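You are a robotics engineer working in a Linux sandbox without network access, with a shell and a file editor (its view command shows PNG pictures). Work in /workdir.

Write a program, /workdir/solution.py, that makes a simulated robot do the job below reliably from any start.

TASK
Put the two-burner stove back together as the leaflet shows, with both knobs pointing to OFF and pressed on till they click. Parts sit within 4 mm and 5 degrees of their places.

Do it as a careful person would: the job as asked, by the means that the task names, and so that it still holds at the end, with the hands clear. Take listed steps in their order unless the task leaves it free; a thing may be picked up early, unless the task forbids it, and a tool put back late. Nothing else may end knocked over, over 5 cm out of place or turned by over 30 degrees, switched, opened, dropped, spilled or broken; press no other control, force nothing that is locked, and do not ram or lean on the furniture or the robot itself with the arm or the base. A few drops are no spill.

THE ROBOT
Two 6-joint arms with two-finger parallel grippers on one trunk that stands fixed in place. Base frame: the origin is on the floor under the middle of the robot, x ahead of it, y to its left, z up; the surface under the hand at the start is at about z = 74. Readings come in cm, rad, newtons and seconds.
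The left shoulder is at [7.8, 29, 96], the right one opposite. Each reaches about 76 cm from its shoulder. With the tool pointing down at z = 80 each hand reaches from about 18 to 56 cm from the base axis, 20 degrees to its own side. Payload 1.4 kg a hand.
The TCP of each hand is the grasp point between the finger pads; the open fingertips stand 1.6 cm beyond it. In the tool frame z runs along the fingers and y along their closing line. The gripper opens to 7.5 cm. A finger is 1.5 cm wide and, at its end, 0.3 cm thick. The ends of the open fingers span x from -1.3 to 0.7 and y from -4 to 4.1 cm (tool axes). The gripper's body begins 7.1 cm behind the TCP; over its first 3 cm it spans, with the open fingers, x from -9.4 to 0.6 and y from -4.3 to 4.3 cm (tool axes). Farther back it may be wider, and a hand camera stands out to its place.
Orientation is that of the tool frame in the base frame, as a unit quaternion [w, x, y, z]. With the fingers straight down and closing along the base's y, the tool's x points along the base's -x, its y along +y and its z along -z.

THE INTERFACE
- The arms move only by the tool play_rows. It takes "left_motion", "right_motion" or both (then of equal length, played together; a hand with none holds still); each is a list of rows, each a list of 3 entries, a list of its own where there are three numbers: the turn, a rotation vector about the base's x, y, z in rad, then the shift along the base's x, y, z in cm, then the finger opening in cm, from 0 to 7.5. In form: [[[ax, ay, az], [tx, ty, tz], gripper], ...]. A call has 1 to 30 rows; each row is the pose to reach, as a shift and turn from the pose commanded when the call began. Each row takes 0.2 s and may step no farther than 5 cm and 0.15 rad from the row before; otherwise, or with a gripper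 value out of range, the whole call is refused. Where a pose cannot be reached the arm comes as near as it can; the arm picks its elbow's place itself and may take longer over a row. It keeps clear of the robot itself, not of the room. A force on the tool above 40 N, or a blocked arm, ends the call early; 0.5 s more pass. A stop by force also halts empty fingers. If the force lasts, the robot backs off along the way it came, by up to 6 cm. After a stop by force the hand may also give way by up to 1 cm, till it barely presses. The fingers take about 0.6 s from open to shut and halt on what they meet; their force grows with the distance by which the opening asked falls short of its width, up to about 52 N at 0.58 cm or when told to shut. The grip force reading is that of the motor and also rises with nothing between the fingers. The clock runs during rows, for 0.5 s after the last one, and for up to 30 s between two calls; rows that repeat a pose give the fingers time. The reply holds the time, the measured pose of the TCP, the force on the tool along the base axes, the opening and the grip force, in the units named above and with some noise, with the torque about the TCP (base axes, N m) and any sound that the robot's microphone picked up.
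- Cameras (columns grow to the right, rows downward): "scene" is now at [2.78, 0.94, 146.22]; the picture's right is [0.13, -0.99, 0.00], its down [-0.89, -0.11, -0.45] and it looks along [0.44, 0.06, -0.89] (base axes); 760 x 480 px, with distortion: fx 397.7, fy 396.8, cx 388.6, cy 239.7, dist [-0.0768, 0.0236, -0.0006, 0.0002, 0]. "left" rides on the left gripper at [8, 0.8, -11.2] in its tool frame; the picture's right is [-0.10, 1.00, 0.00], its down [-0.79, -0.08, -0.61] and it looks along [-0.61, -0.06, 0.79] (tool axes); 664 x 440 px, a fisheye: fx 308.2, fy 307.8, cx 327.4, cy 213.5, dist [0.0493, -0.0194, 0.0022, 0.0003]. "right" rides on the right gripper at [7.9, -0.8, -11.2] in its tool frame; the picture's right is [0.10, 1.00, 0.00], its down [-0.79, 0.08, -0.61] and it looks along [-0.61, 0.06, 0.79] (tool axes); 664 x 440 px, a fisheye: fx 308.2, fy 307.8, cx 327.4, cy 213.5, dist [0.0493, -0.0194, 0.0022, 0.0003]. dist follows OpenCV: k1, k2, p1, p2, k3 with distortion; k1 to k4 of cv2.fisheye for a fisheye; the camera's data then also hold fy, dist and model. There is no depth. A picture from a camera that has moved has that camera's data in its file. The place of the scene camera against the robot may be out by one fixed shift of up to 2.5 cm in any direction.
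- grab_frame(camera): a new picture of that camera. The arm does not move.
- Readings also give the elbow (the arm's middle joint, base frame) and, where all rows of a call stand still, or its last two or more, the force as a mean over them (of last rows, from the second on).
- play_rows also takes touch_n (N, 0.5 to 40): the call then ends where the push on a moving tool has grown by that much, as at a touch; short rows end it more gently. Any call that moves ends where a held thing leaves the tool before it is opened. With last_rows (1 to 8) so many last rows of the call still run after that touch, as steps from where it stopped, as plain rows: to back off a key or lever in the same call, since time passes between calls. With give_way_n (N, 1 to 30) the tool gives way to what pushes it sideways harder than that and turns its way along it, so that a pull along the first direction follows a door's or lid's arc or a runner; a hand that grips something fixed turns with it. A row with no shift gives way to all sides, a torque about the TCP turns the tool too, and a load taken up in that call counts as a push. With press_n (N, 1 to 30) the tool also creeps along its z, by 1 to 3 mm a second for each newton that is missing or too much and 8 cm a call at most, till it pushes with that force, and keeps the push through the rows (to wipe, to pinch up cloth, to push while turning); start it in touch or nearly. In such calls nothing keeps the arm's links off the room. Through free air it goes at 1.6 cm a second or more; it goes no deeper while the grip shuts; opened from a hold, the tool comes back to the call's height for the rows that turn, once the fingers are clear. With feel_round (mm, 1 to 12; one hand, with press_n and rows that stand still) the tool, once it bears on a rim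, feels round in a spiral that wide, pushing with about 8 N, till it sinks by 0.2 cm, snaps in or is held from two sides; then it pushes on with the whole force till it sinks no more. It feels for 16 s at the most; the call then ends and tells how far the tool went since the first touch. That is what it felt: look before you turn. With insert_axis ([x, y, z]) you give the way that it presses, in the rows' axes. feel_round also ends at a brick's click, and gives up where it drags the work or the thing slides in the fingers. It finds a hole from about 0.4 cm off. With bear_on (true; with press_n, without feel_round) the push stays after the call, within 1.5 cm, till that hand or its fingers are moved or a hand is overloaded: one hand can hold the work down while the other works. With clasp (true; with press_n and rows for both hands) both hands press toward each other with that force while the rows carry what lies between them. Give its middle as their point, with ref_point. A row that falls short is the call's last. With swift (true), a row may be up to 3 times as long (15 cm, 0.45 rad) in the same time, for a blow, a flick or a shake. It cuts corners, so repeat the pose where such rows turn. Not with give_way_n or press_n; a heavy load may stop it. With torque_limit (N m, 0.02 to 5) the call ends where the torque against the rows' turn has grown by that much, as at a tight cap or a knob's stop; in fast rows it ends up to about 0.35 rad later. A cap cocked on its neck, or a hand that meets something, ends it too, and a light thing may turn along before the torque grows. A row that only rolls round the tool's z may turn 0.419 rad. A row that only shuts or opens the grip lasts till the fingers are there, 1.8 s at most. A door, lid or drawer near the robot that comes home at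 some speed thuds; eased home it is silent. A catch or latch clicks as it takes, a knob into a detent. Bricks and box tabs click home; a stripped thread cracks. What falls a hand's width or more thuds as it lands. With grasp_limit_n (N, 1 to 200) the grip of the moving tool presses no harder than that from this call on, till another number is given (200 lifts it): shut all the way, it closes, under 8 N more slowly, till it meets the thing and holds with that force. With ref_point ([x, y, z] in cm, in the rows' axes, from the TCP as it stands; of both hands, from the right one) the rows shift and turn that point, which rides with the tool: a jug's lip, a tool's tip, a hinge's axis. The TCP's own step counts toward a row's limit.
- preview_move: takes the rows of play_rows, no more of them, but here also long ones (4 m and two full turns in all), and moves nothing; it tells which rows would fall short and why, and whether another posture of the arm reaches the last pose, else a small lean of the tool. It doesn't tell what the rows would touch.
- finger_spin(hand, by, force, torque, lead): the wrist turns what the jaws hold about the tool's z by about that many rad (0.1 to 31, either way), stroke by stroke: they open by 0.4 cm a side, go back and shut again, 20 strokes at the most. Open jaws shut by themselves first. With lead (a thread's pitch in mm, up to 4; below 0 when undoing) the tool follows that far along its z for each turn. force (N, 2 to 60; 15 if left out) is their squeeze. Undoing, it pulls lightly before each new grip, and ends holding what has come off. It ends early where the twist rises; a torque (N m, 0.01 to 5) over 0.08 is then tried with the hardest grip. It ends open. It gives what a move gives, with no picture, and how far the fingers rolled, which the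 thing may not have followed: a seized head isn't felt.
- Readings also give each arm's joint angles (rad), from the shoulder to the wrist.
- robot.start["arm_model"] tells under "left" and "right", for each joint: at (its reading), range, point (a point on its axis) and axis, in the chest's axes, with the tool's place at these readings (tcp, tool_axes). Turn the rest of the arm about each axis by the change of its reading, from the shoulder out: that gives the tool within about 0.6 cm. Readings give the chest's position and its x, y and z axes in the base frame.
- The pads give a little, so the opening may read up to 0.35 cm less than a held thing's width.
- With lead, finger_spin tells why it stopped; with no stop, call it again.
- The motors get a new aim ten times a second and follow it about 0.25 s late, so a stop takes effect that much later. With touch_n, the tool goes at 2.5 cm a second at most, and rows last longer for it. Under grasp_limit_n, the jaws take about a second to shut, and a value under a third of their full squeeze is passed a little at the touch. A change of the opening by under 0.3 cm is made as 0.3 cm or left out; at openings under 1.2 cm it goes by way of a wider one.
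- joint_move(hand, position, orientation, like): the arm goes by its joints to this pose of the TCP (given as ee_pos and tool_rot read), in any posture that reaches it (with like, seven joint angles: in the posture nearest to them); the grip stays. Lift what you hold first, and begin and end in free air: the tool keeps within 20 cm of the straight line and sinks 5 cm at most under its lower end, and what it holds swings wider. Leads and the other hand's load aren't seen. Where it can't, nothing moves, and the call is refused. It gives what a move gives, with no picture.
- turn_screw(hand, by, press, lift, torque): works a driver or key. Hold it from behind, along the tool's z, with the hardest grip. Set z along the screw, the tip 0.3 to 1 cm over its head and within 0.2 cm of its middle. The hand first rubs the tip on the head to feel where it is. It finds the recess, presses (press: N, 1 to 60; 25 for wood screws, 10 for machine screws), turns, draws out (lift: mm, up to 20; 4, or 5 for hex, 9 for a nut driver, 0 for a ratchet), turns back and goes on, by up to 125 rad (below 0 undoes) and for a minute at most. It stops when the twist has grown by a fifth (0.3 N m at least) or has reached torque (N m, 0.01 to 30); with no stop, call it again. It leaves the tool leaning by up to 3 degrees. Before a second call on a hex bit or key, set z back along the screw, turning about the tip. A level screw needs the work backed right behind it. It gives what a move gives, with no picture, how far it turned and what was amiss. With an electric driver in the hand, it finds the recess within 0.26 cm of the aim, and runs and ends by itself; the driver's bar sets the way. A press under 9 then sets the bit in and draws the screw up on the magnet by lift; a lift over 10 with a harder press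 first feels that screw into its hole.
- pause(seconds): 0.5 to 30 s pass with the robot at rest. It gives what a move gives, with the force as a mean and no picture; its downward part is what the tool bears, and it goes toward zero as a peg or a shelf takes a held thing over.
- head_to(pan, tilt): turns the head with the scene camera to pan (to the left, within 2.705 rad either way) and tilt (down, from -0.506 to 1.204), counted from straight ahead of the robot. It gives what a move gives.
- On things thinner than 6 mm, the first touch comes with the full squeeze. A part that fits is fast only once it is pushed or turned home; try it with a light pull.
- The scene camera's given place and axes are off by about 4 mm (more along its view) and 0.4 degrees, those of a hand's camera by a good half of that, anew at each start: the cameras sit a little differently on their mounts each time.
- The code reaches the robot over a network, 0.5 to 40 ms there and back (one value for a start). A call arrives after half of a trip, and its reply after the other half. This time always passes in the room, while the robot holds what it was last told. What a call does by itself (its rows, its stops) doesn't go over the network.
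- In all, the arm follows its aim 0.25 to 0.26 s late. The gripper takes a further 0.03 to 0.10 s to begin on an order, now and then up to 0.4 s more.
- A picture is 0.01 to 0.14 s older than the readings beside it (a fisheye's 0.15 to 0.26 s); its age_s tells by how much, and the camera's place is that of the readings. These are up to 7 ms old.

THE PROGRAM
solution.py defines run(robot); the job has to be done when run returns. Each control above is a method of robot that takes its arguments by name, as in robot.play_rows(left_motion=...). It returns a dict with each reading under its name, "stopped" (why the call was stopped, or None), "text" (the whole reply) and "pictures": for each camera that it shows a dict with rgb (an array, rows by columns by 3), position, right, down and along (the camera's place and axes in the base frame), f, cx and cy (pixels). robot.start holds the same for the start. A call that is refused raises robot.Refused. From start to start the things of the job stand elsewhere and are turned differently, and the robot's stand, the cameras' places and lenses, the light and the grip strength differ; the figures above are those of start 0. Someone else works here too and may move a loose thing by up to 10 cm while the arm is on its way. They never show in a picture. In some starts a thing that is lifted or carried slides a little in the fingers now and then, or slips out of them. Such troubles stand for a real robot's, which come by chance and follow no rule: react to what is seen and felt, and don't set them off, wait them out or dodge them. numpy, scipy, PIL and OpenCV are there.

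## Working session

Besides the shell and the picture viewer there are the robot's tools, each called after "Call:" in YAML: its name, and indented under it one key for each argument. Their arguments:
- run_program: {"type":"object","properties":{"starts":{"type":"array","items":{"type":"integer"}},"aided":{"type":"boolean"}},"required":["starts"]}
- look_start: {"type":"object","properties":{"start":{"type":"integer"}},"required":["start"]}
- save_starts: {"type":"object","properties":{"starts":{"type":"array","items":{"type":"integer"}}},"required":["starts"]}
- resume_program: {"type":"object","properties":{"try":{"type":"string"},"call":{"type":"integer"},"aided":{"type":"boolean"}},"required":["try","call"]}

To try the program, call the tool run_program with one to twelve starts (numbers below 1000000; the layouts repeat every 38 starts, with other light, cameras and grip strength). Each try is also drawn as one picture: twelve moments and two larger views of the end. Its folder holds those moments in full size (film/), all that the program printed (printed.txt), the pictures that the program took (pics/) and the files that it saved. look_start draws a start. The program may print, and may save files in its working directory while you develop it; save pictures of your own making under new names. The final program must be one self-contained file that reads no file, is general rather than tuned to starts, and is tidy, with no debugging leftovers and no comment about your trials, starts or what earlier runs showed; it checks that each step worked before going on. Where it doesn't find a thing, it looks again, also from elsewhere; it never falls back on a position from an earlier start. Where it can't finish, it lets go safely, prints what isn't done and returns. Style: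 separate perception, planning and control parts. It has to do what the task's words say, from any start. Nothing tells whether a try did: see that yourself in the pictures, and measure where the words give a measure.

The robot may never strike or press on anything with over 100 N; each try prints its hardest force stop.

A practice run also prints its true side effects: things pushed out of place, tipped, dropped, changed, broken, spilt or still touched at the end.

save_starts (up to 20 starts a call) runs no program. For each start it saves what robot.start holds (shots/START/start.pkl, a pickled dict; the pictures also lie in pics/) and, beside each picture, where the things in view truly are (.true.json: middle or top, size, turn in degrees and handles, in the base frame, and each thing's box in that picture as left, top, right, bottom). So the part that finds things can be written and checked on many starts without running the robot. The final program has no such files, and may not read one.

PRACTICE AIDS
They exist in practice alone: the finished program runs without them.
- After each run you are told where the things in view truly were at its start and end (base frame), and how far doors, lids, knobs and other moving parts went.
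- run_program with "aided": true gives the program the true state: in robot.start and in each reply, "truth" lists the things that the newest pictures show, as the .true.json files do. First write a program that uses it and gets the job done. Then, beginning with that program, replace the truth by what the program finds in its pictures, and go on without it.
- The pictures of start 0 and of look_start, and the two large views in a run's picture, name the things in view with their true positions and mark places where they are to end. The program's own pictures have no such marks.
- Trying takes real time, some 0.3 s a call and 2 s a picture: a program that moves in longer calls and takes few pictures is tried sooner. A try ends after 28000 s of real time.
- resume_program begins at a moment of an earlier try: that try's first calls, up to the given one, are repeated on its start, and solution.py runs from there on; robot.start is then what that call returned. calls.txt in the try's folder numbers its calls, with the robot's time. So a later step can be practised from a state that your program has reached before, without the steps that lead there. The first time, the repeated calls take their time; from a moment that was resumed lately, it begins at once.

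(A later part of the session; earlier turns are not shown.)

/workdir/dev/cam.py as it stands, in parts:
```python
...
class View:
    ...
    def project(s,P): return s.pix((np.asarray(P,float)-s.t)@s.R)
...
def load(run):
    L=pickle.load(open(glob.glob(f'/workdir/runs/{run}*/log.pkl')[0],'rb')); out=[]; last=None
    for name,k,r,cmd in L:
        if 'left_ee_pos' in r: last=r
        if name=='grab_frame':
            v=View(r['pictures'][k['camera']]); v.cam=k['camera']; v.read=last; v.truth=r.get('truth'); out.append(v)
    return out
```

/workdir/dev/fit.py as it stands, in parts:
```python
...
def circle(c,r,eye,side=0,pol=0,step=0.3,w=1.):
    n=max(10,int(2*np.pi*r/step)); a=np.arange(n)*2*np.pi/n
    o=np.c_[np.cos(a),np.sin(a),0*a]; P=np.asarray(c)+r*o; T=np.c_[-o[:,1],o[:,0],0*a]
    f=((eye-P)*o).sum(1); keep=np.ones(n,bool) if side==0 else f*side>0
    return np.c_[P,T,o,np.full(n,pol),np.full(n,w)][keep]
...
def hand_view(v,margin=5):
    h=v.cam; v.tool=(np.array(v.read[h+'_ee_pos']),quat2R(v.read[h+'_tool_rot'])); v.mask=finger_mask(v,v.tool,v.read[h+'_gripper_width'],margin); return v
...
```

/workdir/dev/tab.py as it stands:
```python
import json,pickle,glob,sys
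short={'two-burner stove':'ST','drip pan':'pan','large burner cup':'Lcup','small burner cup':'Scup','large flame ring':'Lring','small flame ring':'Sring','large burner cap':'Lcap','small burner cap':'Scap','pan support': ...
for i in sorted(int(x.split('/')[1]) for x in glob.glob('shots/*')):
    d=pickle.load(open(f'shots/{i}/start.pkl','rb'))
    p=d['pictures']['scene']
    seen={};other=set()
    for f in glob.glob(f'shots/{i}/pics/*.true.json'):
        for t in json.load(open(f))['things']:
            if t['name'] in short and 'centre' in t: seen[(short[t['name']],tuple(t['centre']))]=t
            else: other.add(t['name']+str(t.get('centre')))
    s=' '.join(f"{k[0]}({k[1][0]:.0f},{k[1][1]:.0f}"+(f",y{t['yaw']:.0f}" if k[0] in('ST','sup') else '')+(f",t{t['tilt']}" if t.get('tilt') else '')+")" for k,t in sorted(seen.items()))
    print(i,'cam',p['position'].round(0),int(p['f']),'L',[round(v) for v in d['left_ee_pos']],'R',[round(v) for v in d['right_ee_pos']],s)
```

```bash
cd /workdir; python dev/tab.py | cut -c1-300; python - <<'E'
import json
d=json.load(open('shots/0/pics/000_scene.true.json'))
for t in d['things'][:20]: print(t)
E
```

```text
0 cam [  3.   1. 146.] 397 L [30, 15, 102] R [27, -5, 99] Lcap(38,-25) Lcup(58,-27) Lring(47,38) ST(38,7,y-93) Scap(38,40) Scup(58,41) Sring(47,-25) knob(27,-29) knob(29,40) pan(31,56) pan(32,-40) sup(51,-41,y-91) sup(52,56,y-90)
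1 cam [  3.   0. 147.] 395 L [32, 11, 99] R [35, -27, 99] Lcap(31,-34) Lcup(73,-32) Lring(52,30) ST(43,-3,y-89) Scap(41,28) Scup(60,27) Sring(53,-38) knob(31,-42) knob(33,33) pan(36,47) pan(38,-52) sup(56,46,y-88) sup(56,-52,y-89)
2 cam [  4.  -0. 147.] 431 L [27, 45, 102] R [25, -47, 99] Lcap(48,-30) Lcup(66,-28) Lring(56,36) ST(50,2,y-87) Scap(45,33) Scup(66,36) Sring(57,-30) knob(38,-34) knob(38,31) pan(42,-50,t1) pan(43,50) sup(62,-46,y-90) sup(62,50,y-90)
3 cam [  3.  -1. 146.] 382 L [30, 40, 99] R [29, -27, 103] Lcap(38,-42) Lcup(58,-39) Lring(49,22,t2) ST(43,-8,y-88) Scap(36,22) Scup(59,25) Sring(47,-40) knob(27,-40) knob(29,29) pan(32,-56) pan(32,42) sup(52,-56,y-90) sup(52,41,y-90)
4 cam [  5.  -1. 148.] 312 L [25, 27, 82] R [30, -15, 99] Lcap(43,-35) Lring(50,30) ST(44,-3,y-90) Scap(40,35) Scup(62,33) Sring(52,-32,t4) knob(33,32) knob(36,-36) pan(35,-54,t1) pan(37,46) sup(56,46,y-88) sup(57,-51,y-90)
5 cam [  3.   0. 147.] 360 L [24, 49, 99] R [28, -43, 99] Lcap(45,-25) Lcup(65,-23) Lring(54,41) ST(45,8,y-91) Scap(42,46) Scup(64,44) Sring(52,-25) knob(33,43) knob(35,-29) pan(37,-40) pan(40,58) sup(56,-41,y-94) sup(59,57,y-92)
6 cam [  3.  -0. 147.] 379 L [27, 6, 99] R [30, -26, 102] Lcap(39,-40) Lcup(64,-40) Lring(52,24) ST(48,-8,y-89) Scap(44,26) Scup(60,21) Sring(56,-42) knob(30,-43) knob(34,22) pan(36,-58) pan(39,41) sup(53,-57,y-1) sup(58,40,y-92)
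7 cam [  4.   1. 147.] 379 L [22, 51, 99] R [27, -5, 99] Lcap(43,-20) Lcup(60,-23) Lring(52,44) ST(41,12,y-89) Scap(42,47) Scup(61,40) Sring(52,-19) knob(32,46) knob(34,-23) pan(37,64) pan(38,-36) sup(57,-36,y-90) sup(57,60,y-90)
8 cam [  4.   1. 148.] 313 L [30, 25, 99] R [29, -42, 99] Lcap(48,-20) Lcup(71,-17) Lring(59,46) ST(50,12,y-90) Scap(49,48) Scup(69,42) Sring(59,-17) knob(36,-20) knob(38,48) pan(41,-36,t1) pan(42,60) sup(61,62,y-86) sup(62,-35,y-89)
9 cam [  3.   0. 146.] 314 L [29, 16, 99] R [32, -11, 99] Lcap(33,-30) Lcup(53,-32) Lring(48,35) ST(40,1,y-90) Scap(37,37) Scup(56,35) Sring(65,-30) knob(26,-29) knob(28,33) pan(32,53) pan(32,-45) sup(52,-46,y-90) sup(52,51,y-88)
10 cam [  3.   1. 146.] 425 L [33, 22, 99] R [27, -5, 102] Lcap(37,-20) Lcup(49,-22) Lring(44,47) ST(38,13,y-90) Scap(35,48) Scup(50,46) Sring(59,-19,t12) knob(23,45) knob(30,-24) pan(26,62) pan(29,-38) sup(45,62,y-88) sup(47,-36,y-91)
11 cam [  3.  -0. 147.] 427 L [30, 15, 102] R [27, -44, 99] Lcap(43,-25) Lcup(69,-22,t5) Lring(53,41) ST(45,6,y-91) Scap(42,43) Scup(62,43) Sring(54,-22) knob(34,41) knob(36,-29) pan(36,-44) pan(38,56) sup(57,-41,y-90) sup(57,56,y-90)
12 cam [  3.   0. 146.] 385 L [26, 8, 99] R [29, -17, 99] Lcap(35,-34) Lcup(64,-34,t5) Lring(47,29) ST(40,-3,y-90) Scap(38,25,t4) Scup(59,27) Sring(55,-36) knob(28,-38) knob(28,30) pan(32,48) pan(33,-48) sup(52,-51,y-90) sup(52,45,y-90)
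13 cam [  3.   1. 147.] 366 L [31, 13, 99] R [26, -47, 99] Lcap(38,-31) Lcup(48,-31) Lring(47,32) ST(44,2,y-91) Scap(38,34) Sring(68,-32) knob(29,34) knob(29,-30) pan(30,50) pan(32,-46) sup(51,-47,y-91) sup(52,50,y-90)
14 cam [  3.  -1. 147.] 379 L [30, 15, 99] R [28, -44, 99] Lcap(43,-29) Lcup(58,-22) Lring(53,42) ST(44,7,y-90) Scap(42,44) Scup(64,41) Sring(72,-19) knob(34,-26) knob(35,47) pan(38,-42) pan(39,57) sup(57,-41,y-89) sup(58,56,y-94)
15 cam [  4.  -0. 147.] 342 L [27, 5, 99] R [30, -25, 103] Lcap(49,-40) Lcup(78,-44) Lring(57,24) ST(50,-8,y-87) Scap(47,21,t4) Scup(67,24) Sring(57,-40) knob(39,-40) knob(39,24) pan(43,-59) pan(43,40) sup(62,-56,y-90) sup(62,40,y-90)
16 cam [  3.   1. 146.] 374 L [28, 43, 99] R [24, -49, 103] Lcap(54,-35) Lcup(76,-31) Lring(58,28,t2) ST(50,-3,y-90) Scap(48,31) Scup(68,31) Sring(76,-39) knob(37,-40) knob(39,29) pan(43,-52) pan(46,48) sup(62,-52,y-91) sup(64,46,y-95)
17 cam [  3.   0. 147.] 411 L [27, 45, 102] R [30, -14, 99] Lcap(42,-31) Lcup(65,-29) Lring(53,32) ST(46,2,y-88) Scap(40,32) Scup(62,36) Sring(52,-30) knob(33,34) knob(35,-33) pan(36,-46) pan(37,50) sup(56,50,y-90) sup(57,-46,y-88)
18 cam [  3.  -0. 146.] 415 L [28, 43, 99] R [33, -21, 99] Lcap(38,-33) Lcup(55,-33) Lring(49,31) ST(43,-3,y-90) Scap(41,30) Scup(58,31) Sring(47,-35) knob(28,-35) knob(29,34) pan(30,-50) pan(36,48) sup(51,-51,y-91) sup(55,47,y-95)
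19 cam [  4.   0. 148.] 319 L [30, 15, 99] R [26, -47, 99] Lcap(44,-30) Lcup(62,-28) Lring(54,36) ST(43,3,y-88) Scap(46,38) Scup(63,36) Sring(52,-32) knob(33,39) knob(37,-36) pan(38,51) pan(39,-49) sup(57,-46,y-93) sup(57,52,y-86)
20 cam [  3.   1. 146.] 345 L [21, 52, 99] R [30, -40, 99] Lcap(39,-19) Lcup(57,-20) Lring(48,46) ST(40,12,y-90) Scap(39,51) Scup(56,43) Sring(48,-22) knob(29,46) knob(30,-19) pan(30,-34) pan(33,62) sup(52,62,y-87) sup(52,-37,y-92)
21 cam [  2.  -1. 146.] 394 L [25, 48, 99] R [28, -44, 99] Lcap(48,-25) Lcup(64,-23) Lring(57,39) ST(51,7,y-94) Scap(48,39) Scup(65,38) Sring(57,-25) knob(37,38) knob(40,-24) pan(42,-43) pan(43,55) sup(62,-40,y-90) sup(62,55,y-90)
22 cam [  3.   1. 147.] 316 L [26, 46, 99] R [26, -10, 103] Lcap(41,-30) Lcup(75,-27) Lring(53,37) ST(47,2,y-90) Scap(43,34) Scup(64,30) Sring(53,-31) knob(32,34) knob(33,-35) pan(37,-46) pan(37,51) sup(56,-45,y-88) sup(57,50,y-90)
23 cam [  3.  -0. 146.] 343 L [26, 7, 99] R [34, -27, 99] Lcap(39,-36) Lcup(68,-33) Lring(47,30) ST(36,-3,y-90) Scap(36,29) Scup(57,28) Sring(55,-33) knob(27,31) knob(27,-38) pan(30,48) pan(34,-51) sup(51,46,y-88) sup(52,-51,y-90)
24 cam [  3.  -0. 147.] 375 L [27, 2, 99] R [32, -30, 103] Lcap(39,-42) Lcup(59,-38) Lring(47,24) ST(38,-9,y-90) Scap(38,29) Scup(59,22) Sring(47,-41) knob(26,26) knob(28,-40) pan(33,-57) pan(36,44) sup(52,-57,y-91) sup(54,41,y-98)
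25 cam [  4.  -1. 147.] 359 L [30, 40, 99] R [31, -24, 99] Lcap(35,-44) Lcup(73,-35) Lring(48,26) ST(40,-8,y-90) Scap(38,23) Scup(59,21) Sring(54,-42) knob(26,-44) knob(29,23) pan(32,41) pan(35,-58) sup(52,-56,y-90) sup(52,40,y-3)
{'name': 'two-burner stove', 'centre': [38.4, 7.1, 77.7], 'size': [47.0, 28.8, 7.4], 'yaw': -93.0, 'tilt': 0, 'foot_top_z': [74.0, 81.4], 'box': [242, 167, 512, 332]}
{'name': 'drip pan', 'centre': [30.8, 56.3, 75.0], 'size': [14.4, 14.4, 1.2], 'yaw': -177.0, 'tilt': 0, 'foot_top_z': [74.4, 75.6], 'box': [110, 214, 174, 278]}
{'name': 'large burner cup', 'centre': [58.2, -26.7, 75.4], 'size': [5.8, 5.8, 2.1], 'yaw': 15.0, 'tilt': 0, 'foot_top_z': [74.4, 76.5], 'box': [540, 164, 568, 188]}
{'name': 'large flame ring', 'centre': [47.2, 38.1, 75.2], 'size': [6.0, 6.0, 1.7], 'yaw': 119.0, 'tilt': 0, 'foot_top_z': [74.4, 76.1], 'box': [232, 174, 262, 200]}
{'name': 'large burner cap', 'centre': [37.6, -24.6, 75.0], 'size': [6.2, 6.2, 1.2], 'yaw': -91.0, 'tilt': 0, 'foot_top_z': [74.4, 75.6], 'box': [532, 248, 565, 279]}
{'name': 'pan support', 'centre': [51.7, 55.8, 77.0], 'size': [17.0, 17.0, 5.2], 'yaw': -90.0, 'tilt': 0, 'foot_top_z': [74.4, 79.6], 'box': [130, 121, 228, 202]}
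{'name': 'drip pan', 'centre': [32.3, -40.4, 75.0], 'size': [14.4, 14.4, 1.2], 'yaw': -91.0, 'tilt': 0, 'foot_top_z': [74.4, 75.6], 'box': [595, 262, 673, 337]}
{'name': 'small burner cup', 'centre': [58.1, 41.2, 75.4], 'size': [4.6, 4.6, 2.1], 'yaw': -5.0, 'tilt': 0, 'foot_top_z': [74.4, 76.5], 'box': [237, 135, 259, 154]}
{'name': 'small flame ring', 'centre': [46.8, -24.8, 75.2], 'size': [4.8, 4.8, 1.7], 'yaw': -91.0, 'tilt': 0, 'foot_top_z': [74.4, 76.1], 'box': [535, 210, 560, 233]}
{'name': 'small burner cap', 'centre': [38.0, 40.0, 75.0], 'size': [5.0, 5.0, 1.2], 'yaw': -90.0, 'tilt': 0, 'foot_top_z': [74.4, 75.6], 'box': [213, 213, 238, 235]}
{'name': 'pan support', 'centre': [51.1, -40.6, 77.0], 'size': [17.0, 17.0, 5.2], 'yaw': -91.0, 'tilt': 0, 'foot_top_z': [74.4, 79.6], 'box': [577, 175, 667, 257]}
{'name': 'stove knob', 'centre': [28.8, 40.0, 75.5], 'size': [3.6, 3.4, 2.3], 'yaw': -55.0, 'tilt': 0, 'foot_top_z': [74.4, 76.7], 'box': [202, 255, 222, 276]}
{'name': 'stove knob', 'centre': [26.7, -28.7, 75.5], 'size': [3.6, 3.4, 2.3], 'yaw': 8.0, 'tilt': 0, 'foot_top_z': [74.4, 76.7], 'box': [562, 311, 586, 332]}
{'name': 'blue stove tray', 'centre': [42.2, -35.1, 74.6], 'size': [32.0, 39.0, 1.2], 'yaw': -91.0, 'tilt': 0, 'foot_top_z': [74.0, 75.2], 'box': [518, 161, 693, 360]}
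{'name': 'stove leaflet', 'centre': [69.8, 11.0, 87.3], 'size': [42.0, 19.3, 26.5], 'yaw': -85.0, 'tilt': 0, 'foot_top_z': [74.0, 100.5], 'box': [331, 3, 503, 157]}
```

```bash
cd /workdir/dev; cat > /tmp/t.py <<'E'
import sys; sys.path.insert(0,'/workdir/dev')
from parts import *
ims=[]
for s in (4,8,15,16):
    V=[v for v in load(f'007_start{s}') if v.cam=='scene']
    ims.append(V[0].top((52,2),(34,76),75.5,.2))
cv2.imwrite('/tmp/a.png',np.vstack([np.hstack(ims[:2]),np.hstack(ims[2:])])[...,::-1])
E
python /tmp/t.py
```

```text
(no output)
```

View /tmp/a.png

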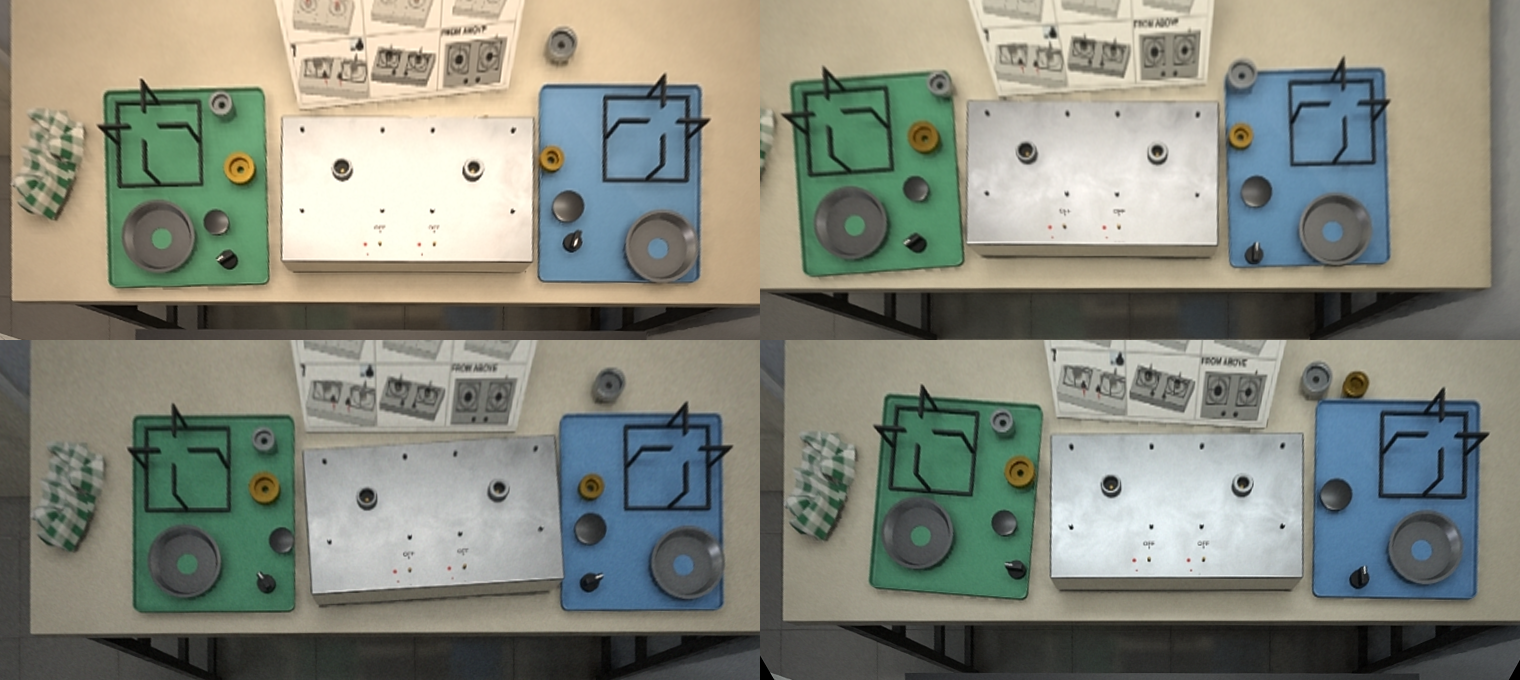

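```bash
cd /workdir/dev; cat > /tmp/t.py <<'E'
import sys; sys.path.insert(0,'/workdir/dev')
from parts import *
V=[hand_view(v) for v in load('006_start9') if v.cam!='scene']
print([(i,v.cam,v.read[v.cam+'_gripper_width'],round(v.tool[0][2])) for i,v in enumerate(V)])
ims=[]
ws=[v.read[v.cam+'_gripper_width'] for v in V]
idx=[1,int(np.argmin(np.abs(np.array(ws)-3)))]
for i in idx:
    v=V[i]; g=v.read[v.cam+'_gripper_width']; p,R=v.tool; sc=3
    im=cv2.resize(255*(v.rgb/255.)**.6,None,fx=sc,fy=sc,interpolation=cv2.INTER_CUBIC).clip(0,255).astype(np.uint8)
    for s in (1,-1):
        y=s*g/2
        for q in [(.5,y,1.7),(.5,y+s*.2,1.7),(.5,y+s*.65,-1),(.5,y,-1),(-.5,y,1.7),(-4.5,y,-3.5),(.5,y+s*2.45,-5),(.5,y,-5)]:
            u=v.project(p+R@np.array(q)); cv2.circle(im,tuple(((u+.5)*sc-.5).round().astype(int)),3,(255,0,255),-1)
    ims.append(im[::-1,::-1][120*sc:300*sc,120*sc:560*sc])
cv2.imwrite('/tmp/a.png',np.vstack(ims)[...,::-1])
E
python /tmp/t.py
```

```text
[(0, 'left', 7.49, 96), (1, 'left', 7.49, 86), (2, 'left', 7.49, 89), (3, 'left', 7.49, 90), (4, 'left', 7.49, 86), (5, 'left', 7.49, 92), (6, 'left', 7.49, 92), (7, 'left', 7.49, 90), (8, 'left', 7.49, 89), (9, 'left', 7.49, 87), (10, 'left', 7.49, 92), (11, 'left', 7.49, 87), (12, 'left', 7.49, 93), (13, 'left', 7.49, 85), (14, 'left', 7.49, 88), (15, 'left', 7.49, 86), (16, 'left', 7.49, 93), (17, 'left', 7.49, 87), (18, 'left', 7.49, 89), (19, 'left', 7.49, 89), (20, 'left', 7.49, 90), (21, 'left', 7.49, 87), (22, 'left', 7.49, 86), (23, 'left', 7.49, 89), (24, 'left', 7.49, 89), (25, 'left', 7.49, 92), (26, 'left', 6.01, 92), (27, 'left', 4.02, 92), (28, 'left', 1.99, 92), (29, 'left', 0.0, 92), (30, 'right', 7.49, 96), (31, 'right', 7.49, 87), (32, 'right', 7.49, 87), (33, 'right', 7.49, 88), (34, 'right',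 7.49, 91), (35, 'right', 7.49, 89), (36, 'right', 7.49, 94), (37, 'right', 7.49, 91), (38, 'right', 7.49, 88), (39, 'right', 7.49, 90), (40, 'right', 7.49, 87), (41, 'right', 7.49, 90), (42, 'right', 7.49, 91), (43, 'right', 7.49, 86), (44, 'right', 7.49, 89), (45, 'right', 7.49, 88), (46, 'right', 7.49, 88), (47, 'right', 7.49, 89), (48, 'right', 7.49, 85), (49, 'right', 7.49, 88), (50, 'right', 7.49, 86), (51, 'right', 7.49, 92), (52, 'right', 7.49, 87), (53, 'right', 7.49, 89), (54, 'right', 7.49, 94), (55, 'right', 7.49, 92), (56, 'right', 6.01, 92), (57, 'right', 4.02, 92), (58, 'right', 1.99, 92), (59, 'right', 0.0, 92), (60, 'left', 7.49, 100), (61, 'left', 7.49, 100), (62, 'left', 7.49, 100), (63, 'left', 7.49, 100)]
```

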